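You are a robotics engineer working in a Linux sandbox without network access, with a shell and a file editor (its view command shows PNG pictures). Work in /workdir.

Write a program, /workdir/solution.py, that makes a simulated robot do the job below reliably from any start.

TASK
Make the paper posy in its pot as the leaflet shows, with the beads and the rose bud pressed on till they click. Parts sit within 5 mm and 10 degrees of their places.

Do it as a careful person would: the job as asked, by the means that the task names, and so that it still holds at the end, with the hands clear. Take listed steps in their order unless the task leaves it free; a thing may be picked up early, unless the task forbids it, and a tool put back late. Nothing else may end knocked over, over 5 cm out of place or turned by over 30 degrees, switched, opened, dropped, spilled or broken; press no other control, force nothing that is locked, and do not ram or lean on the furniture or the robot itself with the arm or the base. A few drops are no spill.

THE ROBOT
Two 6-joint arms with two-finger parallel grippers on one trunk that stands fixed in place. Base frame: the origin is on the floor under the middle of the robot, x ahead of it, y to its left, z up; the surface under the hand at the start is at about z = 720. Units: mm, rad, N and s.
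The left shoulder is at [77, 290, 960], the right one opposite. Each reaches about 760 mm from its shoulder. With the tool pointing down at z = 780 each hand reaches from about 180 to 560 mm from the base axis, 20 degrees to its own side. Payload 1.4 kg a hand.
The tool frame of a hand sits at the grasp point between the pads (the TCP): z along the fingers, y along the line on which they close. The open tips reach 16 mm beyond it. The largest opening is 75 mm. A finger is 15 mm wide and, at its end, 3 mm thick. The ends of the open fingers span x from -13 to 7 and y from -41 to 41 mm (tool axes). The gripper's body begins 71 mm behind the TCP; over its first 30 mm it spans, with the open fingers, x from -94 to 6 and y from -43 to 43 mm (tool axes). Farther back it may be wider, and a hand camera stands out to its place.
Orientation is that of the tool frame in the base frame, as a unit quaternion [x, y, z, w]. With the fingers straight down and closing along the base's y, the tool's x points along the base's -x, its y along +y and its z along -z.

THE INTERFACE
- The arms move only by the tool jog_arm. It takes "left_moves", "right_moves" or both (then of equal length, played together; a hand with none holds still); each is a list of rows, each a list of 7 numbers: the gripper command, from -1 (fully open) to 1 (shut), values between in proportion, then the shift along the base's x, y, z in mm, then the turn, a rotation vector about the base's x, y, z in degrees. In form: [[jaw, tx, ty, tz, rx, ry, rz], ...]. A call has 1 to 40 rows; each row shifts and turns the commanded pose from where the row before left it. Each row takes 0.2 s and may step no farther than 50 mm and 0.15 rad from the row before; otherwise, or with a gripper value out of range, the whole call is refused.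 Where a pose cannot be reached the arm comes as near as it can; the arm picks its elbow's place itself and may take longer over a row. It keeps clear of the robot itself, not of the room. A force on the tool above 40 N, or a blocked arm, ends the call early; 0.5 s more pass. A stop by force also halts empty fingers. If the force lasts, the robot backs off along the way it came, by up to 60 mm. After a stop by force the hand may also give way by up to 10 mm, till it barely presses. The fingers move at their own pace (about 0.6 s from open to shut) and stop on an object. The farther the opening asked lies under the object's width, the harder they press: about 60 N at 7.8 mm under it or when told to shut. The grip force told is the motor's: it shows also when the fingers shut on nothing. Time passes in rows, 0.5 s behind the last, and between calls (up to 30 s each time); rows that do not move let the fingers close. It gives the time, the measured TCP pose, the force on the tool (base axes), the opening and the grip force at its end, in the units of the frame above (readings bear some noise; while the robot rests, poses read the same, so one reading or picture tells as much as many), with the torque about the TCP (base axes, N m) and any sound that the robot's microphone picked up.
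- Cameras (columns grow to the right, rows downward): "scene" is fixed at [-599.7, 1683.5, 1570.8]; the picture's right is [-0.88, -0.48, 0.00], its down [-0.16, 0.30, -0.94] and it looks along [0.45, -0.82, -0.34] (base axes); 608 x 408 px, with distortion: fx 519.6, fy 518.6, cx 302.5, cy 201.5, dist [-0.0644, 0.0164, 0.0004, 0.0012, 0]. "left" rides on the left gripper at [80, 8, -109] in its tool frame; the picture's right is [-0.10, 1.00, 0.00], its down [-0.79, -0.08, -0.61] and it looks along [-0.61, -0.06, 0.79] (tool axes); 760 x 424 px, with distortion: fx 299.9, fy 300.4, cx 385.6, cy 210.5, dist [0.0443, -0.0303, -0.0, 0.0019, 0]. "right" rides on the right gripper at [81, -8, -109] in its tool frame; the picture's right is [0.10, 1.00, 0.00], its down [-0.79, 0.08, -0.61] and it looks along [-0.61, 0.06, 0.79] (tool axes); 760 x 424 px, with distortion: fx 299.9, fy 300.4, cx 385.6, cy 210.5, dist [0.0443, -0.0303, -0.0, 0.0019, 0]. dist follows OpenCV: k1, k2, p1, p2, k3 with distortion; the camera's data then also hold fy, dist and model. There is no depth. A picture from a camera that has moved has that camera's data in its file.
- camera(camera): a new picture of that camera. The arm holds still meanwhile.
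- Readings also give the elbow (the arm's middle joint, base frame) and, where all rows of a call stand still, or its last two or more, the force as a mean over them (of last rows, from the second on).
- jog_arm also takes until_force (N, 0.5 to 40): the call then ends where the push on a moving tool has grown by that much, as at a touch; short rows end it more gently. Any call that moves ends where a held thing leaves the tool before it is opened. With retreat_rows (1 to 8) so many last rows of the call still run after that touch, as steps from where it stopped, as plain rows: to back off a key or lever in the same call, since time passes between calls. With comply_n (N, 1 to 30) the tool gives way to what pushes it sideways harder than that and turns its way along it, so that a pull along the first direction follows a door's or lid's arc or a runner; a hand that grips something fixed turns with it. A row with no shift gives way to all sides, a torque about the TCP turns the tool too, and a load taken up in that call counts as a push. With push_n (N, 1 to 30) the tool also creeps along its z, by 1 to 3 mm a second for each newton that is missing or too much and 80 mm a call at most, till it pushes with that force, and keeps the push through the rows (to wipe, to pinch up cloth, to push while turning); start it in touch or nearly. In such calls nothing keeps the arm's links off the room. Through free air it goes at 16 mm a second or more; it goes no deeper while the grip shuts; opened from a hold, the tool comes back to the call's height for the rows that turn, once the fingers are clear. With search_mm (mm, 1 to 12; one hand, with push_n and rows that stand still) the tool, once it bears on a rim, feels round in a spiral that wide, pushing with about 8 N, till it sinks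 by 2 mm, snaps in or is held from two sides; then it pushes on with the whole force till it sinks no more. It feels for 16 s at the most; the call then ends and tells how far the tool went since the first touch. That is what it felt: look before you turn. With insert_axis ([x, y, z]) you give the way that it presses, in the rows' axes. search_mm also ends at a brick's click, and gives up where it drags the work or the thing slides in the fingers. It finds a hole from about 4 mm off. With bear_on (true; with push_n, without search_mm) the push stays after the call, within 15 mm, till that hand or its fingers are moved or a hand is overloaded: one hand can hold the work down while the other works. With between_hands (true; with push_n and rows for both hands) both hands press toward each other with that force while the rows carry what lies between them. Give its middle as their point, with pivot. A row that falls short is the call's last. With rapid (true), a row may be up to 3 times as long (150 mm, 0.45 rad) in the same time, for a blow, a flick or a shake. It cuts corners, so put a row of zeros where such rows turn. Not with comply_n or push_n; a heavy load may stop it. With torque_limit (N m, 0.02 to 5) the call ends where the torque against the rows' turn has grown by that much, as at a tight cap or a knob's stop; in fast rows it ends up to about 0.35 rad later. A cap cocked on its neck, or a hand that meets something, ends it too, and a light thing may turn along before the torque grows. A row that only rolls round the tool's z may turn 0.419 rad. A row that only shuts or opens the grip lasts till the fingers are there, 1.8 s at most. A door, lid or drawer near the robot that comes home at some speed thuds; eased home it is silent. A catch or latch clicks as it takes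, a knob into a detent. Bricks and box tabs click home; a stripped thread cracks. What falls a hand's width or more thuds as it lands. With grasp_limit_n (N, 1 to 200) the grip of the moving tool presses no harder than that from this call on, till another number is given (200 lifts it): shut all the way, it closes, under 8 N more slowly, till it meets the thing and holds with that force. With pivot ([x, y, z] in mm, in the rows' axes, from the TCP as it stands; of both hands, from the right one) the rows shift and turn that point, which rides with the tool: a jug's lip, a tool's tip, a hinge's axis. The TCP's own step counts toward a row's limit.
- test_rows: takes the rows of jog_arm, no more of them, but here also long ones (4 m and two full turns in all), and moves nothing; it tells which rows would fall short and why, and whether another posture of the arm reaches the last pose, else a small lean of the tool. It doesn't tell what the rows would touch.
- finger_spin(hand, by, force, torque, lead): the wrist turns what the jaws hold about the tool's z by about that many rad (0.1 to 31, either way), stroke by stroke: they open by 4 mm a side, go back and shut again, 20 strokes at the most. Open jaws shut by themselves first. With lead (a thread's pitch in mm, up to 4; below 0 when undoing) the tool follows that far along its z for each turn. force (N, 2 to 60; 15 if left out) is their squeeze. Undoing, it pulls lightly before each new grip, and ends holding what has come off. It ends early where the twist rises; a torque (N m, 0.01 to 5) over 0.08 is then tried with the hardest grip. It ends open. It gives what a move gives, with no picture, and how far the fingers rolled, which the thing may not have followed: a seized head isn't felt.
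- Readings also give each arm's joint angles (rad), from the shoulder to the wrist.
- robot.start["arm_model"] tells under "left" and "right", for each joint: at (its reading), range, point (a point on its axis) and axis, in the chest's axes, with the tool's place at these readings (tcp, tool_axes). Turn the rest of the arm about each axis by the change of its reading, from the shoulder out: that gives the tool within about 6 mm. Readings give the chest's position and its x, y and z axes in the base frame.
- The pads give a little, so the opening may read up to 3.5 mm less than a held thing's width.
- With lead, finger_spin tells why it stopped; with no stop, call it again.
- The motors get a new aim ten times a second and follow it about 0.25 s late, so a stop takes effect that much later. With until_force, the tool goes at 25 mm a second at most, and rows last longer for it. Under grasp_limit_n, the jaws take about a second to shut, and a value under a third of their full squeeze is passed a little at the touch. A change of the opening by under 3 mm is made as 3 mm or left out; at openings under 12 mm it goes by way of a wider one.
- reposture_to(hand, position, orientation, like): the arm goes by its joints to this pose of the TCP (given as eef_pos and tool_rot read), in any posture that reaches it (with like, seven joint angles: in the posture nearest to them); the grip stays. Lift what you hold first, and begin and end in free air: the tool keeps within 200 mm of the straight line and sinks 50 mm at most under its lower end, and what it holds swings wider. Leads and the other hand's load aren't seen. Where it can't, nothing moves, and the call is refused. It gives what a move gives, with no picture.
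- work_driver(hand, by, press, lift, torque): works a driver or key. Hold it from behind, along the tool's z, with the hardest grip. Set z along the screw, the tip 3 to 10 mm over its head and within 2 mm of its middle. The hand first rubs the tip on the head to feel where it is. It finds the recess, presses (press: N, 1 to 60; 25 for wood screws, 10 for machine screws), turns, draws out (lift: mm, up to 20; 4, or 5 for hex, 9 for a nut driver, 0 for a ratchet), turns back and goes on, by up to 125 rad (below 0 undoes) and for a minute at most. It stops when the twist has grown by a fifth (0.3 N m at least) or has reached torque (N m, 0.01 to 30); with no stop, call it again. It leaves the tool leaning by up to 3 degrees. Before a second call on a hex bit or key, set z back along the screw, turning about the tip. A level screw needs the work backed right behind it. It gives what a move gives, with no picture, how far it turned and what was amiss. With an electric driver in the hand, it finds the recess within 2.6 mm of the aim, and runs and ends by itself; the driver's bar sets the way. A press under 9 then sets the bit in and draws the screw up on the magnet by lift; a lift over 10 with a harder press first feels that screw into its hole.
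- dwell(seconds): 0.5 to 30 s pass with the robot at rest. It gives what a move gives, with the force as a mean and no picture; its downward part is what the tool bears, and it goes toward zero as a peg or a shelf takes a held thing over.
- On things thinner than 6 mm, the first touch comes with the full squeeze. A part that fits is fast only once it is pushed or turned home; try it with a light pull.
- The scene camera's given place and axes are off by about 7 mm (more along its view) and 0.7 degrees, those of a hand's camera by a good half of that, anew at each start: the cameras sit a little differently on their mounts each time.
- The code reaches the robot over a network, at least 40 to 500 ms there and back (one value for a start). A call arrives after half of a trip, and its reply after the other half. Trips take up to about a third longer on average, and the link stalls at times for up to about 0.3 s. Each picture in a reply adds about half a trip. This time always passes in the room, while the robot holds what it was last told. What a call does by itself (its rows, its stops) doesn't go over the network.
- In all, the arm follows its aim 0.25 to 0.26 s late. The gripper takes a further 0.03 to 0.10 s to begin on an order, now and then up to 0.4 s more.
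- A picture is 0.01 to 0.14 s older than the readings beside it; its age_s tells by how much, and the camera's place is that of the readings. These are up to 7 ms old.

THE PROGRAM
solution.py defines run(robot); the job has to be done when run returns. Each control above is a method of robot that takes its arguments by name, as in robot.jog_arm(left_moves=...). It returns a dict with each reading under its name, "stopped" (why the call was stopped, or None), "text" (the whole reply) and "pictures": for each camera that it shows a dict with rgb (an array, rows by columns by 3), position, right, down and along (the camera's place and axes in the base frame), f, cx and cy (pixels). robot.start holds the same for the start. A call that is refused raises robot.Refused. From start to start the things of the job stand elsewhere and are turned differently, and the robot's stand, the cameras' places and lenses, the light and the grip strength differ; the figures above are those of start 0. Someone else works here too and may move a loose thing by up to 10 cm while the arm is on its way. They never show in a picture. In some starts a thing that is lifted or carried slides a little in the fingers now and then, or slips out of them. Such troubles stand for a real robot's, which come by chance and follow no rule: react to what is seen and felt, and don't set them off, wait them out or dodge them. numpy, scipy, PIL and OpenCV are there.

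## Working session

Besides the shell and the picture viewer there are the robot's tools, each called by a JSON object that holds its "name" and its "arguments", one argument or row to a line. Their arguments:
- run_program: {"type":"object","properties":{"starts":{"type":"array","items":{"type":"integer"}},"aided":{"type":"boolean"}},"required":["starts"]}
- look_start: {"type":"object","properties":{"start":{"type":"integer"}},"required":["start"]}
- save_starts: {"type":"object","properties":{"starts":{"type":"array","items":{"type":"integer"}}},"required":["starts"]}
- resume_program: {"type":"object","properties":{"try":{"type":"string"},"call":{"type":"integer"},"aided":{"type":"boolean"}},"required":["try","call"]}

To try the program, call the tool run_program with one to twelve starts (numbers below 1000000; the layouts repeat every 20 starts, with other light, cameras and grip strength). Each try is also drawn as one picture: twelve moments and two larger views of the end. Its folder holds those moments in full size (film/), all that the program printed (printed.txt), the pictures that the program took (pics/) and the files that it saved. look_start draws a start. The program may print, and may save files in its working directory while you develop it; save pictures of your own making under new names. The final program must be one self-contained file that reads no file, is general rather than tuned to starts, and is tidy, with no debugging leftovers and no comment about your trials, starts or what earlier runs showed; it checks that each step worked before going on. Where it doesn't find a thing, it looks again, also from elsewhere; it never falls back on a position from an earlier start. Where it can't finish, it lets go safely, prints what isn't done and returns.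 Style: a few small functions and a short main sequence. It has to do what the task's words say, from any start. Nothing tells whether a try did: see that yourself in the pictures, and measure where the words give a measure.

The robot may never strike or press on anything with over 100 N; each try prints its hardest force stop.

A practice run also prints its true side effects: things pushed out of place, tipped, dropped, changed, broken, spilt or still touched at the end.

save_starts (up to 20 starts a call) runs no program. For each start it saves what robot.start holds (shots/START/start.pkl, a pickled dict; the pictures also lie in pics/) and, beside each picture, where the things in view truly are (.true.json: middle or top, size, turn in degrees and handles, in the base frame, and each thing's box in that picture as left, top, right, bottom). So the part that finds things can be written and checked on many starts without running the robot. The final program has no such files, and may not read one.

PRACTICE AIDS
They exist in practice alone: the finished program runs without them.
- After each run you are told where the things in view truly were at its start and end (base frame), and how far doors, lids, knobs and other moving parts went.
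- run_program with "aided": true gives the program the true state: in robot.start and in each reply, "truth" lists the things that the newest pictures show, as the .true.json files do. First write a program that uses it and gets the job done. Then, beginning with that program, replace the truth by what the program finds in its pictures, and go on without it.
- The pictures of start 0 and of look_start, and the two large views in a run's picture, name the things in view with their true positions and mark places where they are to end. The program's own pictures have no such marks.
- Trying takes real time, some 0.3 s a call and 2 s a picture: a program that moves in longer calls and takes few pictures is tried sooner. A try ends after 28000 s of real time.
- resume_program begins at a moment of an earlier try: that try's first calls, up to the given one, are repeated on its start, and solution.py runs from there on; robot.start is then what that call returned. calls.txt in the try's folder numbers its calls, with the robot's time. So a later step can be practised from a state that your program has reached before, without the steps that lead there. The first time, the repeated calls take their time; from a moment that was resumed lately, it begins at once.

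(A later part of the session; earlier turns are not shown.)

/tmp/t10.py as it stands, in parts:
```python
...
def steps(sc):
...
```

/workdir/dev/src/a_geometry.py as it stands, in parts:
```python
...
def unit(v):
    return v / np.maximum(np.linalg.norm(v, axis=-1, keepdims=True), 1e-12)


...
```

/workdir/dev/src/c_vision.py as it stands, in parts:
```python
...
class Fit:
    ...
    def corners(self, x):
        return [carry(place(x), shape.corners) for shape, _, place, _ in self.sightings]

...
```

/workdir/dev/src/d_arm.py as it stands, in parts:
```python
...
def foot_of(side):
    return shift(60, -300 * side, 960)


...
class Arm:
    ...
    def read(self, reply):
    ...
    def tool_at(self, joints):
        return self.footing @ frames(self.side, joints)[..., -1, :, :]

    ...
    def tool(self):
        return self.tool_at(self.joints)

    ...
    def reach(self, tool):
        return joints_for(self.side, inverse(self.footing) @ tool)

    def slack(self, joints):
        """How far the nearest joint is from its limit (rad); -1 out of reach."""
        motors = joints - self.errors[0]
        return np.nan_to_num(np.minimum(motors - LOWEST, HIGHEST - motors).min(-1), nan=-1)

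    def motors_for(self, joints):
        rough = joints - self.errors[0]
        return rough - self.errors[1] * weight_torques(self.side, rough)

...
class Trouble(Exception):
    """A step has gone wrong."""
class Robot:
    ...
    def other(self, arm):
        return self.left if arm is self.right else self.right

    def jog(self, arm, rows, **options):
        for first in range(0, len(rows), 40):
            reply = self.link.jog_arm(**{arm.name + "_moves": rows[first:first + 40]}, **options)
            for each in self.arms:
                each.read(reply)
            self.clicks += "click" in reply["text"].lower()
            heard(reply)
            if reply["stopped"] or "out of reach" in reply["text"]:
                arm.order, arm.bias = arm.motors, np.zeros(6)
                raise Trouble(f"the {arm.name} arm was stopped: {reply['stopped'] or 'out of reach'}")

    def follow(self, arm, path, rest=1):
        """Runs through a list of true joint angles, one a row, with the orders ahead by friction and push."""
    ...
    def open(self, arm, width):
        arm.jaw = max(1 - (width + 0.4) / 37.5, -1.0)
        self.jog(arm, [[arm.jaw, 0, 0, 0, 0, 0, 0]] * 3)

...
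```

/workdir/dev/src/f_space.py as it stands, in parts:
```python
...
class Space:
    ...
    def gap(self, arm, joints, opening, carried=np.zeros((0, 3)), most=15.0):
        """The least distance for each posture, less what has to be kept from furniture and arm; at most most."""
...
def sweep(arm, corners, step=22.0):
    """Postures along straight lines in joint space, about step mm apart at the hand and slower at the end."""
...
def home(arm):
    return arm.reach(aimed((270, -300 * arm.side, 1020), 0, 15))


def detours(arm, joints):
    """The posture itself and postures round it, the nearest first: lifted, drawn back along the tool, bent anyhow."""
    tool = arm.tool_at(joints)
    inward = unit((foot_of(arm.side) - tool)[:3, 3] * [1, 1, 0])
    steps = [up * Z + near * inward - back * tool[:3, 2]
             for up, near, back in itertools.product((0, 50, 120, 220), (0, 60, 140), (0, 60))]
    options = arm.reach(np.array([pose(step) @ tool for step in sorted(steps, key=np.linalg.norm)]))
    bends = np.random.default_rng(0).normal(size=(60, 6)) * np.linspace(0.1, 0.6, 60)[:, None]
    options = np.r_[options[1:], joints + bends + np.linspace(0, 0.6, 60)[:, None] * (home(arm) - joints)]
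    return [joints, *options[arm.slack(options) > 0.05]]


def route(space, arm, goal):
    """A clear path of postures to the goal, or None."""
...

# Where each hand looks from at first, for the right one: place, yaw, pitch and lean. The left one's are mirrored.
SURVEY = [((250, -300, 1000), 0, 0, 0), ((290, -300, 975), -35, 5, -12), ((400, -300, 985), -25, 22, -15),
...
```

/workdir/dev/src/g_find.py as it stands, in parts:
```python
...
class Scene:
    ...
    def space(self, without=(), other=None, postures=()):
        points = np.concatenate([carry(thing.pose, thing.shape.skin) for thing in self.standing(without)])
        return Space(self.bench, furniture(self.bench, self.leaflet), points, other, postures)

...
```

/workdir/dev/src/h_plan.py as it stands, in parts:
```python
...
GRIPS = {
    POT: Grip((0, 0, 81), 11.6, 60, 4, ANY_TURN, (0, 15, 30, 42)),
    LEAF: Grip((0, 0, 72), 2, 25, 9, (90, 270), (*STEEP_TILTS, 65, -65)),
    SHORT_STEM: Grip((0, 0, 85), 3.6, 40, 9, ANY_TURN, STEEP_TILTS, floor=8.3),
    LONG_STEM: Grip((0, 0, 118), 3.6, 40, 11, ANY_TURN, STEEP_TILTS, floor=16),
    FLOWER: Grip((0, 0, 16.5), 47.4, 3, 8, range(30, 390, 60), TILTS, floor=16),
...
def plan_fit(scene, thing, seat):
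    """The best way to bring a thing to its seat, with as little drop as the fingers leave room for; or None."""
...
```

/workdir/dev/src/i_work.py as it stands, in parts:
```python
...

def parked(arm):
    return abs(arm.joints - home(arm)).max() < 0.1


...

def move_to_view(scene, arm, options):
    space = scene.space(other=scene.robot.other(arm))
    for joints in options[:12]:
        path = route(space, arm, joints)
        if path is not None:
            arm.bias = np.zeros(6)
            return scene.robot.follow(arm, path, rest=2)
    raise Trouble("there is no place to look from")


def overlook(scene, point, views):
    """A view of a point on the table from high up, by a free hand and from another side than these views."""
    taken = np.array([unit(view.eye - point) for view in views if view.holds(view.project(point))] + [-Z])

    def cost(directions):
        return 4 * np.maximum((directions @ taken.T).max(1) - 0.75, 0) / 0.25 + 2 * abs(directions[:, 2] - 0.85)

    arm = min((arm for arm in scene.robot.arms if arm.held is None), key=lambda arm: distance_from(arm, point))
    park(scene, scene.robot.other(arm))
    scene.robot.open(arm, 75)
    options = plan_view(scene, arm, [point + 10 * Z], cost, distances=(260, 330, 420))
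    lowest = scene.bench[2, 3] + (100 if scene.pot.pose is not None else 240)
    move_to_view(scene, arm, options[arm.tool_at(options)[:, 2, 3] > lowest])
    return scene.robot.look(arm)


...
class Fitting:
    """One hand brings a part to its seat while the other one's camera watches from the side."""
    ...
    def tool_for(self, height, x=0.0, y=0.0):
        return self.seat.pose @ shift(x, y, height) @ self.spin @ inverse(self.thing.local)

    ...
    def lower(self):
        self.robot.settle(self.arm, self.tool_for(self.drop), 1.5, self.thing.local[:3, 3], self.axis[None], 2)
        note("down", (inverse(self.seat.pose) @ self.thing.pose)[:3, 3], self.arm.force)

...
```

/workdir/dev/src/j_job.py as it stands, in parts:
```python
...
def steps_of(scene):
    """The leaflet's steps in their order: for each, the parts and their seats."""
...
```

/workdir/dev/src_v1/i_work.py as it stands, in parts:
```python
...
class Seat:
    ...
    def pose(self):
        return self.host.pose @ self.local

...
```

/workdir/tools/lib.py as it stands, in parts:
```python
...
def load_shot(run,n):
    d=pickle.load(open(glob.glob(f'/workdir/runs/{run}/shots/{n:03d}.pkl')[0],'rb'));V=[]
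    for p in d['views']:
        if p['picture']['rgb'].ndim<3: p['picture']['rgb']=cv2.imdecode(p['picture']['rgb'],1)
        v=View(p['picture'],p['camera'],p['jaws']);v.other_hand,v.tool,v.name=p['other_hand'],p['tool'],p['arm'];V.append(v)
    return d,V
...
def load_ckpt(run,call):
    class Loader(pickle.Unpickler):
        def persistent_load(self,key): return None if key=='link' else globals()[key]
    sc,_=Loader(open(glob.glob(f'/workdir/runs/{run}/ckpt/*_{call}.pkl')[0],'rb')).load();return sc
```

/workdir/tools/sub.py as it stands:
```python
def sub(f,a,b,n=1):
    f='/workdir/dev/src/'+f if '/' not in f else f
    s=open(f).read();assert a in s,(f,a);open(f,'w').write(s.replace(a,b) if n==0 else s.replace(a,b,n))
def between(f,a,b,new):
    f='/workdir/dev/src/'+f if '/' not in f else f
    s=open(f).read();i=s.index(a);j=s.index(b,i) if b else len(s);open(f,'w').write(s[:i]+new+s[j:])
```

{"name": "run_program", "arguments": {
  "starts": [0,1,3,6,7,8]
}}

```text
start 0: the program ran to its end; ended at 1321 s after 715 calls; force stops 0; side effects: none; picture: runs/018_start0/film.png
truly, at the start (base frame, mm): posy pot middle [518.0, -77.0, 763.0], turned 86.0 degrees; paper leaf middle [489.0, -257.0, 782.0], turned 0.0 degrees; paper leaf middle [489.0, -323.0, 782.0], turned 0.0 degrees; paper leaf middle [489.0, -389.0, 782.0], turned 0.0 degrees; short stem middle [490.0, 152.0, 770.0], turned -90.0 degrees; star flower middle [358.0, -331.0, 728.0], turned 110.0 degrees; short stem middle [490.0, 102.0, 770.0], turned -90.0 degrees; star flower middle [328.0, -483.0, 728.0], turned 117.0 degrees; short stem middle [490.0, 52.0, 770.0], turned -90.0 degrees; star flower middle [477.0, -464.0, 728.0], turned 164.0 degrees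; long stem middle [490.0, 2.0, 791.0], turned -90.0 degrees; rose calyx middle [613.0, 180.0, 725.0], turned 120.0 degrees; large petal cup middle [365.0, -86.0, 733.0], turned -58.0 degrees; middle petal cup middle [346.0, 134.0, 733.0], turned -97.0 degrees; small petal cup middle [524.0, -186.0, 732.0], turned 71.0 degrees; yellow bead middle [382.0, -198.0, 727.0], turned 45.0 degrees
truly, at the end (base frame, mm): posy pot middle [384.0, -59.0, 763.0], turned 5.0 degrees; paper leaf middle [439.0, -19.0, 821.0], turned -145.0 degrees; paper leaf middle [321.0, -30.0, 821.0], turned 155.0 degrees; paper leaf middle [390.0, -127.0, 821.0], turned -85.0 degrees; short stem middle [352.0, -81.0, 823.0], turned 155.0 degrees; star flower middle [378.0, -3.0, 858.0], turned 152.0 degrees; short stem middle [380.0, -20.0, 823.0], turned 64.0 degrees; star flower middle [435.0, -82.0, 858.0], turned -145.0 degrees; short stem middle [419.0, -75.0, 823.0], turned -110.0 degrees; star flower middle [337.0, -90.0, 859.0], turned 105.0 degrees; long stem middle [490.0, 2.0, 791.0], turned -90.0 degrees; rose calyx middle [613.0, 180.0, 725.0], turned 120.0 degrees; large petal cup middle [415.0, -256.0, 733.0], turned 26.0 degrees; middle petal cup middle [346.0, 134.0, 733.0], turned -97.0 degrees; small petal cup middle [524.0, -186.0, 732.0], turned 71.0 degrees; yellow bead middle [337.0, -91.0, 862.0], turned -116.0 degrees

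start 1: the program ran to its end; ended at 878 s after 496 calls; force stops 0; side effects: none; picture: runs/018_start1/film.png
truly, at the start (base frame, mm): posy pot middle [503.0, -161.0, 763.0], turned -106.0 degrees; paper leaf middle [489.0, -257.0, 782.0], turned 0.0 degrees; paper leaf middle [489.0, -323.0, 782.0], turned 0.0 degrees; paper leaf middle [489.0, -389.0, 782.0], turned 0.0 degrees; short stem middle [490.0, 152.0, 770.0], turned -90.0 degrees; star flower middle [582.0, -470.0, 728.0], turned 18.0 degrees; short stem middle [490.0, 102.0, 770.0], turned -90.0 degrees; star flower middle [413.0, -474.0, 728.0], turned -55.0 degrees; short stem middle [490.0, 52.0, 770.0], turned -90.0 degrees; star flower middle [322.0, -341.0, 728.0], turned 169.0 degrees; long stem middle [490.0, 2.0, 791.0], turned -90.0 degrees; rose calyx middle [311.0, -73.0, 725.0], turned 13.0 degrees; large petal cup middle [349.0, 65.0, 733.0], turned -153.0 degrees; middle petal cup middle [303.0, 167.0, 733.0], turned -138.0 degrees; small petal cup middle [430.0, -260.0, 732.0], turned 157.0 degrees; yellow bead middle [321.0, -169.0, 727.0], turned 144.0 degrees
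truly, at the end (base frame, mm): posy pot middle [386.0, -69.0, 763.0], turned 7.0 degrees; paper leaf middle [394.0, -137.0, 821.0], turned 97.0 degrees; paper leaf middle [442.0, -28.0, 821.0], turned 37.0 degrees; paper leaf middle [323.0, -42.0, 821.0], turned -23.0 degrees; short stem middle [381.0, -30.0, 823.0], turned 11.0 degrees; star flower middle [437.0, -92.0, 858.0], turned 87.0 degrees; short stem middle [355.0, -92.0, 823.0], turned 169.0 degrees; star flower middle [379.0, -13.0, 858.0], turned 36.0 degrees; short stem middle [422.0, -84.0, 823.0], turned -111.0 degrees; star flower middle [341.0, -102.0, 858.0], turned 103.0 degrees; long stem middle [490.0, 2.0, 791.0], turned -90.0 degrees; rose calyx middle [405.0, -386.0, 725.0], turned -60.0 degrees; large petal cup middle [349.0, 65.0, 733.0], turned -153.0 degrees; middle petal cup middle [303.0, 167.0, 733.0], turned -138.0 degrees; small petal cup middle [430.0, -260.0, 732.0], turned 157.0 degrees; yellow bead middle [321.0, -169.0, 727.0], turned 144.0 degrees

start 3: the program ran to its end; ended at 752 s after 311 calls; force stops 0; side effects: none; picture: runs/018_start3/film.png
truly, at the start (base frame, mm): posy pot middle [503.0, -136.0, 763.0], turned -101.0 degrees; paper leaf middle [489.0, -307.0, 782.0], turned 0.0 degrees; paper leaf middle [489.0, -373.0, 782.0], turned 0.0 degrees; paper leaf middle [489.0, -439.0, 782.0], turned 0.0 degrees; short stem middle [490.0, 102.0, 770.0], turned -90.0 degrees; star flower middle [461.0, -523.0, 728.0], turned -81.0 degrees; short stem middle [490.0, 52.0, 770.0], turned -90.0 degrees; star flower middle [319.0, -465.0, 728.0], turned -162.0 degrees; short stem middle [490.0, 2.0, 770.0], turned -90.0 degrees;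 star flower middle [331.0, -340.0, 728.0], turned 175.0 degrees; long stem middle [490.0, -48.0, 791.0], turned -90.0 degrees; rose calyx middle [409.0, 77.0, 725.0], turned -33.0 degrees; large petal cup middle [425.0, -28.0, 733.0], turned 82.0 degrees; middle petal cup middle [539.0, 13.0, 733.0], turned -175.0 degrees; small petal cup middle [307.0, -115.0, 732.0], turned -109.0 degrees; yellow bead middle [362.0, -226.0, 727.0], turned 0.0 degrees
truly, at the end (base frame, mm): posy pot middle [387.0, -100.0, 763.0], turned 2.0 degrees; paper leaf middle [327.0, -67.0, 821.0], turned -28.0 degrees; paper leaf middle [389.0, -168.0, 821.0], turned 92.0 degrees; paper leaf middle [446.0, -63.0, 821.0], turned -148.0 degrees; star flower middle [461.0, -523.0, 728.0], turned -81.0 degrees; star flower middle [319.0, -465.0, 728.0], turned -162.0 degrees; short stem middle [490.0, 2.0, 770.0], turned -90.0 degrees; star flower middle [331.0, -340.0, 728.0], turned 175.0 degrees; long stem middle [490.0, -48.0, 791.0], turned -90.0 degrees; rose calyx middle [409.0, 77.0, 725.0], turned -33.0 degrees; large petal cup middle [393.0, -458.0, 733.0], turned 36.0 degrees; middle petal cup middle [539.0, 13.0, 733.0], turned -175.0 degrees; small petal cup middle [425.0, -244.0, 732.0], turned -94.0 degrees; yellow bead middle [362.0, -226.0, 727.0], turned 0.0 degrees; yellow bead middle [335.0, 5.0, 727.0], turned 107.0 degrees; yellow bead middle [340.0, 81.0, 727.0], turned 51.0 degrees

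start 6: the program ran to its end; ended at 751 s after 340 calls; force stops 0; side effects: py stem2 is still touched; picture: runs/018_start6/film.png
truly, at the start (base frame, mm): posy pot middle [521.0, -175.0, 763.0], turned -84.0 degrees; paper leaf middle [489.0, -307.0, 782.0], turned 0.0 degrees; paper leaf middle [489.0, -373.0, 782.0], turned 0.0 degrees; paper leaf middle [489.0, -439.0, 782.0], turned 0.0 degrees; short stem middle [490.0, 102.0, 770.0], turned -90.0 degrees; star flower middle [386.0, -6.0, 728.0], turned 40.0 degrees; short stem middle [490.0, 52.0, 770.0], turned -90.0 degrees; star flower middle [401.0, -199.0, 728.0], turned 118.0 degrees; short stem middle [490.0, 2.0, 770.0], turned -90.0 degrees; star flower middle [430.0, -445.0, 728.0], turned 119.0 degrees; long stem middle [490.0, -48.0, 791.0], turned -90.0 degrees; rose calyx middle [380.0, 120.0, 725.0], turned -53.0 degrees; large petal cup middle [272.0, -21.0, 733.0], turned 175.0 degrees; middle petal cup middle [399.0, -101.0, 733.0], turned 74.0 degrees; small petal cup middle [335.0, -169.0, 732.0], turned -112.0 degrees; yellow bead middle [552.0, -49.0, 727.0], turned 13.0 degrees
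truly, at the end (base frame, mm): posy pot middle [388.0, -114.0, 763.0], turned -120.0 degrees; paper leaf middle [447.0, -79.0, 821.0], turned -150.0 degrees; paper leaf middle [388.0, -183.0, 821.0], turned -90.0 degrees; paper leaf middle [328.0, -79.0, 821.0], turned -30.0 degrees; short stem middle [388.0, -75.0, 823.0], turned -5.0 degrees; star flower middle [405.0, -334.0, 728.0], turned 45.0 degrees; short stem middle [490.0, 52.0, 770.0], turned -90.0 degrees; star flower middle [401.0, -199.0, 728.0], turned 118.0 degrees; short stem middle [493.0, 3.0, 815.0], turned -90.0 degrees; star flower middle [430.0, -445.0, 728.0], turned 119.0 degrees; long stem middle [490.0, -48.0, 791.0], turned -90.0 degrees; large petal cup middle [272.0, -21.0, 733.0], turned 175.0 degrees; middle petal cup middle [353.0, -501.0, 733.0], turned -2.0 degrees; small petal cup middle [427.0, -242.0, 732.0], turned -19.0 degrees; yellow bead middle [552.0, -49.0, 727.0], turned 13.0 degrees; yellow bead middle [318.0, -228.0, 727.0], turned -18.0 degrees

start 7: the program ran to its end; ended at 621 s after 408 calls; force stops 0; side effects: none; picture: runs/018_start7/film.png
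truly, at the start (base frame, mm): posy pot middle [496.0, -80.0, 763.0], turned -88.0 degrees; paper leaf middle [489.0, -207.0, 782.0], turned 0.0 degrees; paper leaf middle [489.0, -273.0, 782.0], turned 0.0 degrees; paper leaf middle [489.0, -339.0, 782.0], turned 0.0 degrees; short stem middle [490.0, 202.0, 770.0], turned -90.0 degrees; star flower middle [327.0, -204.0, 728.0], turned -4.0 degrees; short stem middle [490.0, 152.0, 770.0], turned -90.0 degrees; star flower middle [353.0, -100.0, 728.0], turned 143.0 degrees; short stem middle [490.0, 102.0, 770.0], turned -90.0 degrees; star flower middle [356.0, -412.0, 728.0], turned 27.0 degrees; long stem middle [490.0, 52.0, 791.0], turned -90.0 degrees; rose calyx middle [372.0, 206.0, 725.0], turned 175.0 degrees; large petal cup middle [594.0, 151.0, 733.0], turned 161.0 degrees; middle petal cup middle [339.0, 103.0, 733.0], turned 114.0 degrees; small petal cup middle [397.0, 36.0, 732.0], turned -107.0 degrees; yellow bead middle [305.0, 23.0, 727.0], turned -86.0 degrees
truly, at the end (base frame, mm): posy pot middle [357.0, -92.0, 763.0], turned 3.0 degrees; paper leaf middle [407.0, -61.0, 808.0], turned 33.0 degrees; paper leaf middle [296.0, -61.0, 821.0], turned -27.0 degrees; paper leaf middle [362.0, -161.0, 821.0], turned -87.0 degrees; short stem middle [490.0, 202.0, 770.0], turned -90.0 degrees; star flower middle [327.0, -204.0, 728.0], turned -4.0 degrees; short stem middle [490.0, 152.0, 770.0], turned -90.0 degrees; star flower middle [404.0, -342.0, 728.0], turned 165.0 degrees; short stem middle [490.0, 102.0, 770.0], turned -90.0 degrees; star flower middle [356.0, -412.0, 728.0], turned 27.0 degrees; long stem middle [490.0, 52.0, 791.0], turned -90.0 degrees; rose calyx middle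 [372.0, 206.0, 725.0], turned 175.0 degrees; large petal cup middle [594.0, 151.0, 733.0], turned 161.0 degrees; middle petal cup middle [339.0, 103.0, 733.0], turned 114.0 degrees; small petal cup middle [397.0, 36.0, 732.0], turned -107.0 degrees; yellow bead middle [305.0, 23.0, 727.0], turned -86.0 degrees

start 8: the program ran to its end; ended at 287 s after 110 calls; force stops 0; side effects: none; picture: runs/018_start8/film.png
truly, at the start (base frame, mm): posy pot middle [503.0, -96.0, 763.0], turned -168.0 degrees; paper leaf middle [489.0, -207.0, 782.0], turned 0.0 degrees; paper leaf middle [489.0, -273.0, 782.0], turned 0.0 degrees; paper leaf middle [489.0, -339.0, 782.0], turned 0.0 degrees; short stem middle [490.0, 202.0, 770.0], turned -90.0 degrees; star flower middle [545.0, -363.0, 728.0], turned -78.0 degrees; short stem middle [490.0, 152.0, 770.0], turned -90.0 degrees; star flower middle [353.0, -364.0, 728.0], turned -122.0 degrees; short stem middle [490.0, 102.0, 770.0], turned -90.0 degrees; star flower middle [442.0, -331.0, 728.0], turned 114.0 degrees; long stem middle [490.0, 52.0, 791.0], turned -90.0 degrees; rose calyx middle [392.0, 169.0, 725.0], turned -32.0 degrees; large petal cup middle [339.0, 58.0, 733.0], turned -177.0 degrees; middle petal cup middle [364.0, -94.0, 733.0], turned -152.0 degrees; small petal cup middle [385.0, -252.0, 732.0], turned 8.0 degrees; yellow bead middle [543.0, 86.0, 727.0], turned -94.0 degrees
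truly, at the end (base frame, mm): posy pot middle [503.0, -96.0, 763.0], turned -168.0 degrees; paper leaf middle [489.0, -207.0, 782.0], turned 0.0 degrees; paper leaf middle [489.0, -273.0, 782.0], turned 0.0 degrees; paper leaf middle [489.0, -339.0, 782.0], turned 0.0 degrees; short stem middle [490.0, 202.0, 770.0], turned -90.0 degrees; star flower middle [545.0, -363.0, 728.0], turned -78.0 degrees; short stem middle [490.0, 152.0, 770.0], turned -90.0 degrees; star flower middle [353.0, -364.0, 728.0], turned -122.0 degrees; short stem middle [490.0, 102.0, 770.0], turned -90.0 degrees; star flower middle [442.0, -331.0, 728.0], turned 114.0 degrees; long stem middle [490.0, 52.0, 791.0], turned -90.0 degrees; rose calyx middle [392.0, 169.0, 725.0], turned -32.0 degrees; large petal cup middle [339.0, 58.0, 733.0], turned -177.0 degrees; middle petal cup middle [364.0, -94.0, 733.0], turned -152.0 degrees; small petal cup middle [385.0, -252.0, 732.0], turned 8.0 degrees; yellow bead middle [543.0, 86.0, 727.0], turned -94.0 degrees
```

```bash
cd /workdir; for s in 0 1; do echo "=== $s"; grep -n "TROUBLE\|=====\|Error\|press" runs/018_start$s/log.txt | cut -c1-170 | tail -42; tail -5 runs/018_start$s/log.txt | cut -c1-200; done
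```

```text
=== 0
318:1222 ===== press home bead right 11.6 0
321:[111]1233 press 3 4.67 [-2.7 -2.   3.6] 0.51 [-0.32  0.4   0.55] 0
322:1235 press 6 7.46 [-3.5 -2.3  6.3] 0.21 [-0.31  0.15  0.16] 0
323:1236 press 9 11.2 [-4.2 -3.2  9.9] -0.06 [-0.52 -0.28 -0.34] 0
324:1237 press 12 13.22 [-3.  -3.4 12.5] -0.24 [-0.85  0.1  -0.54] 0
325:1239 press 15 14.9 [-5.8 -3.9 13.2] -0.41 [-0.92  0.13 -0.74] 0
326:1240 press 18 17.84 [-5.  -5.4 16.3] -0.73 [-1.16  0.63 -1.05] 0
327:1241 press 21 20.96 [-5.4 -5.  19.7] -1.06 [-0.91  0.18 -1.44] 0
328:1243 press 24 23.02 [-6.3 -5.1 21.6] -2.94 [-1.85  0.22 -3.84] 0
329:1244 press 27 24.94 [-5.8 -6.9 23.4] -3.91 [-1.75 -0.05 -4.94] 0
330:1246 press 30 28.06 [-8.3 -6.6 26. ] -4.1 [-1.88 -0.19 -5.24] 0
331:1247 press 33 30.32 [-8.2 -7.8 28.2] -4.35 [-2.13 -0.31 -5.63] 0
332:1248 press 36 34.27 [-13.9  -9.5  30. ] -4.62 [-2.48 -0.21 -6.03] 0
333:1250 press 39 34.96 [-10.1  -8.9  32.3] -4.8 [-2.62 -0.74 -6.42] 0
334:1253 ===== press home bead right 11.6 0
337:[113]1266 press 3 5.26 [-0.6 -1.3  5.2] 0.36 [-0.08 -0.09  0.34] 0
338:1267 press 6 8.17 [-1.9 -1.4  7.9] -0.15 [-0.22  0.24 -0.18] 0
339:1269 press 9 9.31 [-3.4 -2.9  8.2] -0.1 [-0.39 -0.4  -0.36] 0
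340:1270 press 12 13.15 [-4.5 -3.7 11.8] -0.38 [-0.48 -0.25 -0.67] 0
341:1271 press 15 13.84 [-3.6 -5.1 12.5] -0.53 [-0.29 -0.29 -0.77] 0
342:1273 press 18 17.72 [-5.3 -6.  15.9] -0.91 [-0.57  0.45 -1.08] 0
343:1274 press 21 20.48 [-7.2 -5.8 18.3] -1.26 [-0.53  0.36 -1.48] 0
344:1276 press 24 22.42 [-6.8 -5.7 20.6] -2.74 [-1.09 -0.23 -3.47] 0
345:1277 press 27 24.6 [-7.4 -6.7 22.5] -4.04 [-1.13 -0.45 -4.97] 0
346:1278 press 30 27.16 [-7.2 -7.4 25.2] -4.32 [-1.12 -0.4  -5.26] 0
347:1280 press 33 31.0 [-11.7  -7.7  27.7] -4.44 [-1.59 -0.4  -5.56] 0
348:1281 press 36 33.52 [-10.2  -8.1  30.9] -4.65 [-1.79 -0.37 -5.86] 0
349:1282 press 39 36.58 [-11.5  -8.8  33.6] -5.12 [-1.87 -0.57 -6.46] 0
350:1286 ===== press home bead right 11.6 0
353:[115]1300 press 3 5.12 [-1.4 -1.9  4.6] 0.29 [-0.51 -0.76 -0.07] 0
354:1301 press 6 7.22 [-4.  -2.1  5.9] 0.04 [-0.74 -0.54 -0.38] 0
355:1303 press 9 10.05 [-3.5 -1.7  9.3] -0.18 [-0.93 -0.54 -0.68] 0
356:1304 press 12 13.33 [-4.7 -3.8 11.9] -0.34 [-1.05 -0.49 -0.88] 0
357:1305 press 15 15.1 [-5.5 -6.2 12.9] -0.68 [-1.04 -0.59 -1.28] 0
358:1307 press 18 17.1 [-5.  -3.9 15.9] -0.82 [-1.1  -0.64 -1.48] 0
359:1308 press 21 20.95 [-5.5 -6.3 19.3] -1.2 [-1.11 -0.57 -1.88] 0
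360:1310 press 24 21.05 [-6.7 -7.3 18.7] -3.15 [-2.24 -1.07 -4.57] 0
361:1311 press 27 24.08 [-7.6 -6.2 22. ] -4.0 [-2.85 -1.23 -5.76] 0
362:1312 press 30 26.83 [-8.5 -8.  24.2] -4.29 [-3.04 -1.25 -6.16] 0
363:1314 press 33 30.87 [-8.1 -8.3 28.7] -4.55 [-3.04 -1.29 -6.46] 0
364:1315 press 36 33.2 [-10.1  -8.8  30.4] -4.79 [-3.15 -1.62 -6.85] 0
365:1316 press 39 36.7 [-12.7  -9.5  33.1] -5.1 [-3.44 -1.44 -7.25] 0
  File "solution.py", line 1934, in persist
    raise Trouble(f"the {things[0].name} isn't done after {TRIES} tries")
<run_path>.Trouble: the bead isn't done after 9 tries

1320 real time 1743.21 cpu 105.8 MB 375
=== 1
27: 113 ===== move calyx right 17.17 [ 384.07 -383.78]
35:[5] 146 ===== move bead right 16.86 [ 405.19 -324.17]
44: 186 ===== move pot right 17.66 [369.93 -73.46]
52:[15] 223 ===== fit leaf right 18.56 tilt 0.0 drop 1.0
67: 277 ===== fit leaf right 18.56 tilt 0.0 drop 1.0
82: 338 ===== move pot right 17.74 [369.93 -73.46]
90:[34] 379 ===== fit leaf right 18.56 tilt 0.0 drop 1.0
105: 435 ===== fit stem left 18.56 tilt 0.0 drop 1.0
123: 510 ===== fit stem left 17.16 tilt 20.0 drop 1.0
141: 574 ===== fit stem right 16.71 tilt 20.0 drop 1.0
157: 648 ===== fit star flower right 18.56 tilt 0.0 drop 1.5
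173: 705 ===== fit star flower right 16.11 tilt 35.0 drop 1.5
189: 769 ===== fit star flower right 16.11 tilt 35.0 drop 1.5
205: 840 ===== fit bead right 16.75 tilt 0.0 drop 1.0
206: 840 TROUBLE there is no clear way for the left arm
207: 847 ===== fit bead right 16.75 tilt 0.0 drop 1.0
208: 847 TROUBLE there is no clear way for the left arm
209: 851 ===== fit bead right 16.75 tilt 0.0 drop 1.0
210: 851 TROUBLE there is no clear way for the left arm
211: 855 ===== fit bead right 16.75 tilt 0.0 drop 1.0
212: 855 TROUBLE there is no clear way for the left arm
213: 858 ===== fit bead right 16.75 tilt 0.0 drop 1.0
214: 858 TROUBLE there is no clear way for the left arm
215: 862 ===== fit bead right 16.75 tilt 0.0 drop 1.0
216: 862 TROUBLE there is no clear way for the left arm
217: 866 ===== fit bead right 16.75 tilt 0.0 drop 1.0
218: 866 TROUBLE there is no clear way for the left arm
219: 870 ===== fit bead right 16.75 tilt 0.0 drop 1.0
220: 870 TROUBLE there is no clear way for the left arm
221: 874 ===== fit bead right 16.75 tilt 0.0 drop 1.0
222: 874 TROUBLE there is no clear way for the left arm
  File "solution.py", line 1934, in persist
    raise Trouble(f"the {things[0].name} isn't done after {TRIES} tries")
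<run_path>.Trouble: the bead isn't done after 9 tries

 878 real time 828.57 cpu 101.22 MB 376
```

```bash
cd /workdir && grep -n "fit bead" runs/018_start0/log.txt; awk '/fit bead/{f=1} f' runs/018_start0/log.txt | grep -v " press [0-9][0-9] .* 0$" | head -50 | cut -c1-190; grep -i "click\|HEARD" runs/018_start0/log.txt | cut -c1-200 | head; tail -3 runs/018_start0/calls.txt | cut -c1-300
```

```text
210: 944 ===== fit bead right 14.35 tilt 12.0 drop 1.0
 944 ===== fit bead right 14.35 tilt 12.0 drop 1.0
 961 seen bead 0.74 [-0.24 -0.31  0.06 -0.01  0.   -0.85]
[92] 965 close bead 0.74 [-0.33  0.16  0.06  0.02 -0.    1.6 ]
[93] 973 gripped 0.68 13.0 [-0.65 -0.36  0.46]
 976 lifted 13.0
 976 lifted bead 0.48 [ 0.36 -0.5   0.4  -0.45 -0.26  0.02]
[94] 995 watch pot 0.48 [-1.07  0.34  0.04  0.01 -0.    0.54]
[95] 995 above [0.49 0.64 0.46 0.4 ] [-3.04 -1.07 21.56] lean 1.2 pot [374.5  -60.36] in hand [-0.22  0.12 -0.46 -0.09 -1.2  -0.01]
[96]1002 near [0.48 0.75 0.46 0.31] [-0.37 -0.36  2.64] lean 0.6 pot [374.79 -60.51] in hand [-0.26  0.13 -0.19 -0.07 -0.55  0.  ]
[97]1010   hover 0.49
1012   advanced [ 0.35  0.24 -2.6 ] [-1.1  0.6  0.9]
1013   advanced [-0.08 -0.21 -5.13] [-0.9 -1.8  0.5]
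1013 fed [0.48 0.75 0.5  0.33] [-0.32  0.1  -4.32] lean 0.39 pot [374.58 -60.33] in hand [ 0.3   0.09 -0.89 -0.08 -0.52 -0.03]
[98]1017 press 3 4.51 [-1.7 -0.5  4.2] 1.92 [-0.5  -0.47  1.8 ] 0
1018 press 6 6.71 [-1.6 -1.4  6.4] 1.42 [ 0.47 -0.86  1.49] 0
1019 press 9 9.66 [-3.9 -2.2  8.6] 0.78 [ 0.92 -1.39  0.8 ] 0
1021   HEARD None ['heard: snap']
1038 released [0.48 0.75 0.49 0.48] [ 0.   -0.34 -9.02] lean 0.83 pot [375.3  -59.65] in hand 
[99]1038 ===== press home bead right 11.6 0
1056 over pot 0.45 [-0.09 -0.7   0.28 -0.01  0.   -0.32]
[100]1056 over bead 0.67 [ 0.16 -0.16  0.19  0.22  0.51  0.05]
[101]1066 press 3 5.42 [-1.6 -1.7  4.9] 0.87 [ 0.08 -0.7   0.79] 0
1068 press 6 9.81 [-4.5 -3.8  8.1] 0.54 [ 0.13 -0.56  0.48] 0
1069 press 9 12.69 [-5.8 -3.8 10.8] 0.21 [-0.3  -0.49 -0.02] 0
1086 ===== press home bead right 11.6 0
1089 over pot 0.45 [ 0.49  0.31  0.15 -0.    0.   -0.04]
[102]1089 over bead 0.71 [ 0.12  0.36 -0.08 -0.86  0.17 -0.23]
[103]1100 press 3 4.38 [-1.9 -1.9  3.6] 0.91 [-2.06 -1.44 -0.14] 0
1102 press 6 7.79 [-4.2 -2.7  6.3] 0.85 [-1.3  -1.15  0.15] 0
1103 press 9 10.68 [-4.8 -3.6  9. ] 0.25 [-1.29 -0.6  -0.36] 0
1120 ===== press home bead right 11.6 0
1123 over pot 0.46 [ 0.67  0.79  0.07 -0.    0.   -0.24]
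[104]1123 over bead 0.74 [ 0.03  0.23 -0.12 -0.5  -0.05 -0.26]
[105]1133 press 3 4.07 [-2.4 -0.4  3.5] 0.78 [-0.78 -1.14  0.26] 0
1134 press 6 7.76 [-4.1 -2.   6.5] 0.5 [-0.41 -1.22  0.07] 0
1136 press 9 11.25 [-4.1 -4.6  9.6] 0.16 [-0.47 -1.26 -0.34] 0
1153 ===== press home bead right 11.6 0
1156 over pot 0.45 [ 0.19  0.21  0.04 -0.    0.   -0.27]
[106]1156 over bead 0.74 [ 0.06  0.2  -0.07 -0.42  0.1  -0.16]
[107]1169 press 3 3.73 [-0.7 -1.6  3.4] 0.53 [-0.16 -1.41  0.13] 0
1170 press 6 7.77 [-2.9 -2.5  6.8] 0.33 [-0.36 -1.12 -0.08] 0
1171 press 9 10.97 [-2.9 -4.   9.9] 0.09 [-0.37 -1.22 -0.37] 0
1189 ===== press home bead right 11.6 0
1192 over pot 0.46 [ 0.58  0.48  0.01 -0.01  0.   -0.42]
[108]1192 over bead 0.73 [ 0.07 -0.21  0.15  0.46  0.23 -0.14]
[109]1202 press 3 4.72 [-1.9 -1.1  4.2] 0.75 [-0.87 -0.78  0.3 ] 0
1203 press 6 8.07 [-4.8 -3.   6.3] 0.24 [ 0.34 -0.4   0.28] 0
1204 press 9 9.64 [-3.6 -2.5  8.6] -0.11 [-0.06  0.1  -0.12] 0
1222 ===== press home bead right 11.6 0
1225 over pot 0.45 [ 0.63  0.62  0.12 -0.    0.   -0.02]
1021   HEARD None ['heard: snap']
713 1316.9 s jog_arm
714 1318.5 s jog_arm
715 1320.6 s jog_arm
```

```bash
cd /workdir && for s in 3 6 7 8; do echo "=== $s"; grep "TROUBLE\|=====\|Error\|Trouble:\|HEARD" runs/018_start$s/log.txt | cut -c1-150 | awk '{k=$0; sub(/^[^=TH]*/,"",k); if(!(k in S)){print}; S[k]++}' | tail -14; done
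```

```text
=== 3
 302 ===== move large cup right 18.56 [ 390.01 -452.56]
[6] 351 ===== move small cup right 18.56 [ 420.81 -242.67]
 395 ===== move pot right 17.68 [ 381.34 -102.52]
[16] 434 ===== fit leaf right 18.56 tilt 0.0 drop 1.0
 705 ===== fit stem left 18.56 tilt 0.0 drop 1.0
 705 TROUBLE there is no clear way for the right arm
<run_path>.Trouble: the stem isn't done after 9 tries
=== 6
 127 ===== move middle cup right 18.56 [ 348.52 -500.63]
[5] 173 ===== move small cup right 18.56 [ 417.58 -240.39]
[10] 214 ===== move star flower right 18.56 [ 397.91 -330.46]
 258 ===== move pot right 17.25 [ 377.12 -110.53]
[20] 300 ===== fit leaf right 18.56 tilt 0.0 drop 1.0
 462 ===== move pot right 17.68 [ 377.12 -110.53]
 604 ===== fit stem left 18.56 tilt 0.0 drop 1.0
 679 ===== fit stem right 17.16 tilt 20.0 drop 1.0
[59] 711 TROUBLE there is no clear way for the right arm
 716 ===== fit stem right 18.72 tilt 18.83 drop 1.0
<run_path>.Trouble: the stem isn't done after 9 tries
=== 7
 110 ===== move star flower right 18.56 [ 426.2  -333.25]
 145 ===== move pot right 17.26 [370.56 -84.45]
[10] 190 ===== fit leaf right 18.56 tilt 0.0 drop 1.0
 330 ===== fit leaf left 14.01 tilt 65.0 drop 1.0
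[46] 506 TROUBLE the leaf doesn't go in
 511 ===== fit leaf left 18.72 tilt 64.99 drop 1.0
[55] 584 TROUBLE the pot or the leaf isn't where it should be
 588 ===== push home leaf left 16.6
[56] 598 TROUBLE the leaf isn't where it should be
 601 TROUBLE a leaf has gone from its place
<run_path>.Trouble: the leaf isn't done after 9 tries
=== 8
<run_path>.Trouble: the star flower isn't to be found
```

```bash
cd /workdir && export OMP_NUM_THREADS=1 OPENBLAS_NUM_THREADS=1; for s in 1 3 6; do grep checkpoint runs/018_start$s/log.txt | tail -1; done; cat > /tmp/r1.py <<'E'
exec(open('/workdir/tools/lib.py').read())
def last(run): return sorted(int(f.split('_')[-1][:-4]) for f in glob.glob(f'/workdir/runs/{run}/ckpt/*'))[-1]
for run,name in(('018_start1','left'),('018_start3','right')):
    sc=load_ckpt(run,last(run));arm=getattr(sc.robot,name);o=sc.robot.other(arm)
    print(run,'arm',arm.joints,arm.tool[:3,3],arm.tool[:3,2],'other',o.joints,o.tool[:3,3],o.tool[:3,2],parked(o))
    sp=sc.space(other=o);sp0=sc.space()
    print(' gaps',sp.gap(arm,np.array([arm.joints,home(arm)]),arm.opening),sp0.gap(arm,np.array([arm.joints,home(arm)]),arm.opening))
    print(' other gaps',sc.space(other=arm).gap(o,np.array([o.joints,home(o)]),o.opening))
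    f=sweep(arm,[arm.joints,home(arm)],20);print(sp.gap(arm,f,arm.opening).round(0),'\n',sp0.gap(arm,f,arm.opening).round(0))
    print(route(sp,arm,home(arm)) is None,route(sc.space(other=arm),o,home(o)) is None)
E
python3 /tmp/r1.py; grep -A8 "679 ===== fit stem" runs/018_start6/log.txt | cut -c1-150
```

```text
[89] 840 ##### checkpoint call 478 real 797 cpu 92
[42] 705 ##### checkpoint call 293 real 548 cpu 69
[56] 679 ##### checkpoint call 311 real 583 cpu 60
018_start1 arm [ 0.2   0.92  1.12  1.06  0.29 -1.4 ] [490.27  67.37 896.88] [-0.18 -0.94 -0.28] other [0.99 0.62 1.43 0.92 2.27 0.66] [362.27   3.63 891.26] [ 0.6  -0.25 -0.76] False
 gaps [13.04 15.  ] [13.04 15.  ]
 other gaps [15. 15.]
[ -0. -13. -25. -17.  -1.   0.   4.   6.   1.  -3.  -5.  -4.  -2.   3.   7.  11.  15.  15.  15.  15.  15.  15.  15.  15.] 
 [ -0. -13. -25. -17.  -1.  15.  15.  15.  15.  15.  15.  15.  15.  15.  15.  15.  15.  15.  15.  15.  15.  15.  15.  15.]
True False
018_start3 arm [1.21 0.57 1.67 1.04 2.32 0.18] [273.76 -38.46 885.29] [ 0.6  -0.34 -0.72] other [ 0.71  0.78  1.28  0.65  1.1  -0.76] [424.69 -74.46 861.42] [-0.   -0.59 -0.81] False
 gaps [-4.16 15.  ] [14.95 15.  ]
 other gaps [-4.66 15.  ]
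[  8.  -9. -32. -45. -52.  -6.  -6. -38. -20.  -5.  11.  15.  15.  15.  15.  15.  15.  15.  15.  15.  15.  15.] 
 [15. 15. 15. 15. 15. 15. 15. 15. 15. 15. 15. 15. 15. 15. 15. 15. 15. 15. 15. 15. 15. 15.]
True False
 679 ===== fit stem right 17.16 tilt 20.0 drop 1.0
 698 seen stem 0.72 [-0.29 -0.24  0.03 -0.11 -0.05  0.  ]
[57] 703 close stem 0.72 [-0.34  0.06  0.01 -0.13 -0.05 -0.  ]
[58] 708 gripped 0.63 2.7 [-0.45 -0.11 -1.01]
 711 lifted 2.7
 711 lifted stem 0.78 [ 1.43  0.02  0.09 -0.06 -1.17 -0.1 ]
[59] 711 TROUBLE there is no clear way for the right arm
 716 ===== fit stem right 18.72 tilt 18.83 drop 1.0
 716 TROUBLE there is no clear way for the right arm
```

```bash
cd /workdir && export OMP_NUM_THREADS=1 OPENBLAS_NUM_THREADS=1 && cat >> tools/lib.py <<'E'
def last_call(run): return sorted(int(f.split('_')[-1][:-4]) for f in glob.glob(f'/workdir/runs/{run}/ckpt/*'))[-1]
def scene_at(run,n):
    """the scene as in shot n"""
    sc=load_ckpt(run,last_call(run));d,V=load_shot(run,n)
    for a in sc.robot.arms:
        a.play=0;a.motors=a.motors_for(a.reach(d['tools'][a.name]));a.held=None
    for k,t in enumerate(sc.things):
        p=d['parent'][k];t.parent=None if p is None else getattr(sc.robot,p) if isinstance(p,str) else sc.things[p]
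        t.local,t.hinge,t.give,t.shape=d['local'][k],d['hinge'][k],d['give'][k],t.form;t.forms=[t.form]
        if d['corners'][k] is not None: t.shape=copy.copy(t.form);t.shape.corners=d['corners'][k];t.forms.append(t.shape)
        if isinstance(p,str): t.parent.held=t;t.parent.grip=GRIPS[t.form];t.parent.opening=GRIPS[t.form].width
    sc.steps=steps_of(sc);return sc,V
E
cat > /tmp/r2.py <<'E'
exec(open('/workdir/tools/lib.py').read())
sc,V=scene_at('018_start6',59);arm=sc.robot.right;o=sc.robot.left;th=arm.held
for seat in sc.steps[1][1]:
    p=plan_fit(sc,th,seat)
    if p is None: continue
    f=Fitting(sc,arm,seat,p.goal);g=arm.reach(f.tool_for(42));sp=sc.space(other=o)
    print(p.merit,arm.joints,g,arm.slack(g),sp.gap(arm,np.array([arm.joints,g]),arm.opening,arm.carried),f.tool_for(42)[:3,3],arm.tool[:3,3])
    t=time.time();print(route(sp,arm,g) is None,time.time()-t)
    s=sweep(arm,[arm.joints,g],9);t=time.time();print(sp.gap(arm,s,arm.opening,arm.carried).round(0),(time.time()-t)/len(s))
    print([len(detours(arm,e)) for e in (arm.joints,g)])
E
python3 /tmp/r2.py
```

```text
18.72 [0.64 0.96 0.9  1.   1.77 0.61] [0.26 0.73 1.16 1.22 1.29 0.04] 0.30667735334001134 [15. 15.] [ 444.14 -148.23  901.68] [479.73   4.89 853.32]
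True 0.594106912612915
[15. 15. 14.  6.  1.  0. -1. -1. -1. -1. -0. -0.  0.  5. 11. 14. 15. 14. 15. 15. 15. 15.] 0.0010487057945945046
[67, 60]
13.034393619958655 [0.64 0.96 0.9  1.   1.77 0.61] [ 0.78  0.75  1.11  1.29  1.68 -0.56] 0.2385378180566191 [15.   -0.29] [381.97 -40.9  902.98] [479.73   4.89 853.32]
False 0.04387497901916504
[15. 15. 15. 15. 15. 15. 15. 15. 15. 15. 15. 15. 15. 15. 15. 15. 15. 15. 15. 15. 15. 15. 15. 15. 12.  9.  6.  3.  0. -0. -0. -1. -1. -1. -0.] 0.0009029524666922433
[67, 55]
18.72 [0.64 0.96 0.9  1.   1.77 0.61] [ 0.59 -0.18  2.35  0.6   1.91  1.62] 0.3916121237406607 [15. 15.] [ 318.62 -145.7   903.09] [479.73   4.89 853.32]
False 0.14990568161010742
[15. 15. 15. 15. 15. 15. 15. 15. 15. 15. 15. 15. 15. 13. 12. 12. 13. 15. 15. 14. 14. 12. 13. 15. 15. 15. 15. 15. 15. 15. 15. 15. 15.] 0.0008294871359160452
[67, 72]
```

```bash
cd /workdir && export OMP_NUM_THREADS=1 OPENBLAS_NUM_THREADS=1 && cat > /tmp/e3.py <<'E'
exec(open('/workdir/tools/sub.py').read())
between('f_space.py','def detours(','# Where each hand looks from','''def detour(arm, joints, dice):
    """A posture near the given one: lifted and drawn back, or bent toward home, and otherwise changed by chance."""
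    tool, size = arm.tool_at(joints), dice.uniform(0.15, 1)
    if dice.random() < 0.5:
        return joints + size * (0.4 * dice.normal(size=6) + dice.random() * (home(arm) - joints))
    ways = np.array([Z, -tool[:3, 2], unit((foot_of(arm.side) - tool)[:3, 3] * [1, 1, 0])])
    return arm.reach(pose(size * (110 * dice.random(3) ** 2 @ ways + 30 * dice.normal(size=3))) @ tool)


def route(space, arm, goal, effort=500):
    """A clear path of postures to the goal, or None. Trees of detours grow from both ends till they meet."""
    ends, hand = np.array([arm.joints, goal]), (arm.opening, arm.carried)
    gaps, dice = space.gap(arm, ends, *hand), np.random.default_rng()

    def clear(a, b):
        fine = sweep(arm, [a, b], 9.0)[::-1]
        away = np.linalg.norm(arm.tool_at(fine)[:, None, :3, 3] - arm.tool_at(ends)[:, :3, 3], axis=2)
        needed = np.minimum((gaps - 1.5 + 0.1 * away).min(1), 13)
        return all((space.gap(arm, fine[k::6], *hand) >= needed[k::6]).all() for k in range(min(len(fine), 6)))

    def shortened(corners):
        far = next(k for k in range(len(corners) - 1, 0, -1) if k == 1 or clear(corners[0], corners[k]))
        return [corners[0], *(shortened(corners[far:]) if far < len(corners) - 1 else corners[far:])]

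    if clear(*ends):
        return sweep(arm, ends)
    trees = [[[end]] for end in ends]
    for k in range(effort):
        own, other = trees[k % 2], trees[1 - k % 2]
        branch = own[int(len(own) * dice.random() ** 2)]
        tip = detour(arm, branch[-1], dice)
        if arm.slack(tip) > 0.05 and clear(branch[-1], tip):
            own.append([*branch, tip])
            for meeting in sorted(other, key=lambda way: np.linalg.norm(way[-1] - tip) * dice.uniform(1, 2))[:2]:
                if clear(tip, meeting[-1]):
                    return sweep(arm, shortened([*own[-1], *meeting[::-1]][::1 - 2 * (k % 2)]))
    return None


''')
between('i_work.py','def go(','def parked(','''def travel(scene, arm, goal, effort=500):
    """Moves the arm to a posture if there is a clear way, and tells whether there was."""
    path = route(scene.space(other=scene.robot.other(arm)), arm, goal, effort) if arm.slack(goal) > 0 else None
    if path is not None:
        arm.bias = arm.bias * (0.5 if arm.push.any() else 0)
        scene.robot.follow(arm, path, rest=2)
    return path is not None


def go(scene, arm, goal):
    """Moves the arm to a posture; the other one goes home first if it is in the way."""
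    other = scene.robot.other(arm)
    if not travel(scene, arm, goal, 100):
        if not parked(other):
            travel(scene, other, home(other))
        if not travel(scene, arm, goal, 1500):
            raise Trouble(f"there is no clear way for the {arm.name} arm")


''')
between('i_work.py','def move_to_view(','def overlook(','''def move_to_view(scene, arm, options):
    if not any(travel(scene, arm, joints, 120) for joints in options[:30:2]):
        raise Trouble("there is no place to look from")


''')
sub('d_arm.py','''            self.clicks += "click" in reply["text"].lower()
''','''            self.clicks += "snap" in reply["text"] or "click" in reply["text"]
''')
E
python3 /tmp/e3.py; cat > /tmp/r3.py <<'E'
exec(open('/workdir/tools/lib.py').read())
def tryit(name,sc,arm,g):
    sp=sc.space(other=sc.robot.other(arm));out=[]
    for k in range(6):
        t=time.time();r=route(sp,arm,g);out.append((None if r is None else len(r),round(time.time()-t,1)))
    print(name,out)
sc,V=scene_at('018_start6',59);arm=sc.robot.right;th=arm.held;seat=sc.steps[1][1][0]
for seat in sc.steps[1][1]:
    p=plan_fit(sc,th,seat)
    if p: tryit('s6',sc,arm,arm.reach(Fitting(sc,arm,seat,p.goal).tool_for(42)))
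for run,name in(('018_start1','left'),('018_start3','right')):
    sc=load_ckpt(run,last_call(run));arm=getattr(sc.robot,name);tryit(run,sc,arm,home(arm))
E
python3 /tmp/r3.py
```

```text
s6 [(43, 0.1), (38, 0.4), (67, 0.3), (24, 0.3), (42, 0.2), (20, 0.3)]
s6 [(16, 0.0), (16, 0.0), (16, 0.0), (16, 0.0), (16, 0.0), (16, 0.0)]
s6 [(35, 0.2), (33, 0.3), (24, 0.1), (29, 0.2), (22, 0.1), (45, 0.2)]
018_start1 [(53, 0.7), (46, 0.2), (50, 1.8), (41, 0.2), (36, 1.7), (44, 0.3)]
018_start3 [(32, 0.8), (26, 1.3), (42, 1.4), (36, 1.2), (29, 1.3), (31, 0.5)]
```

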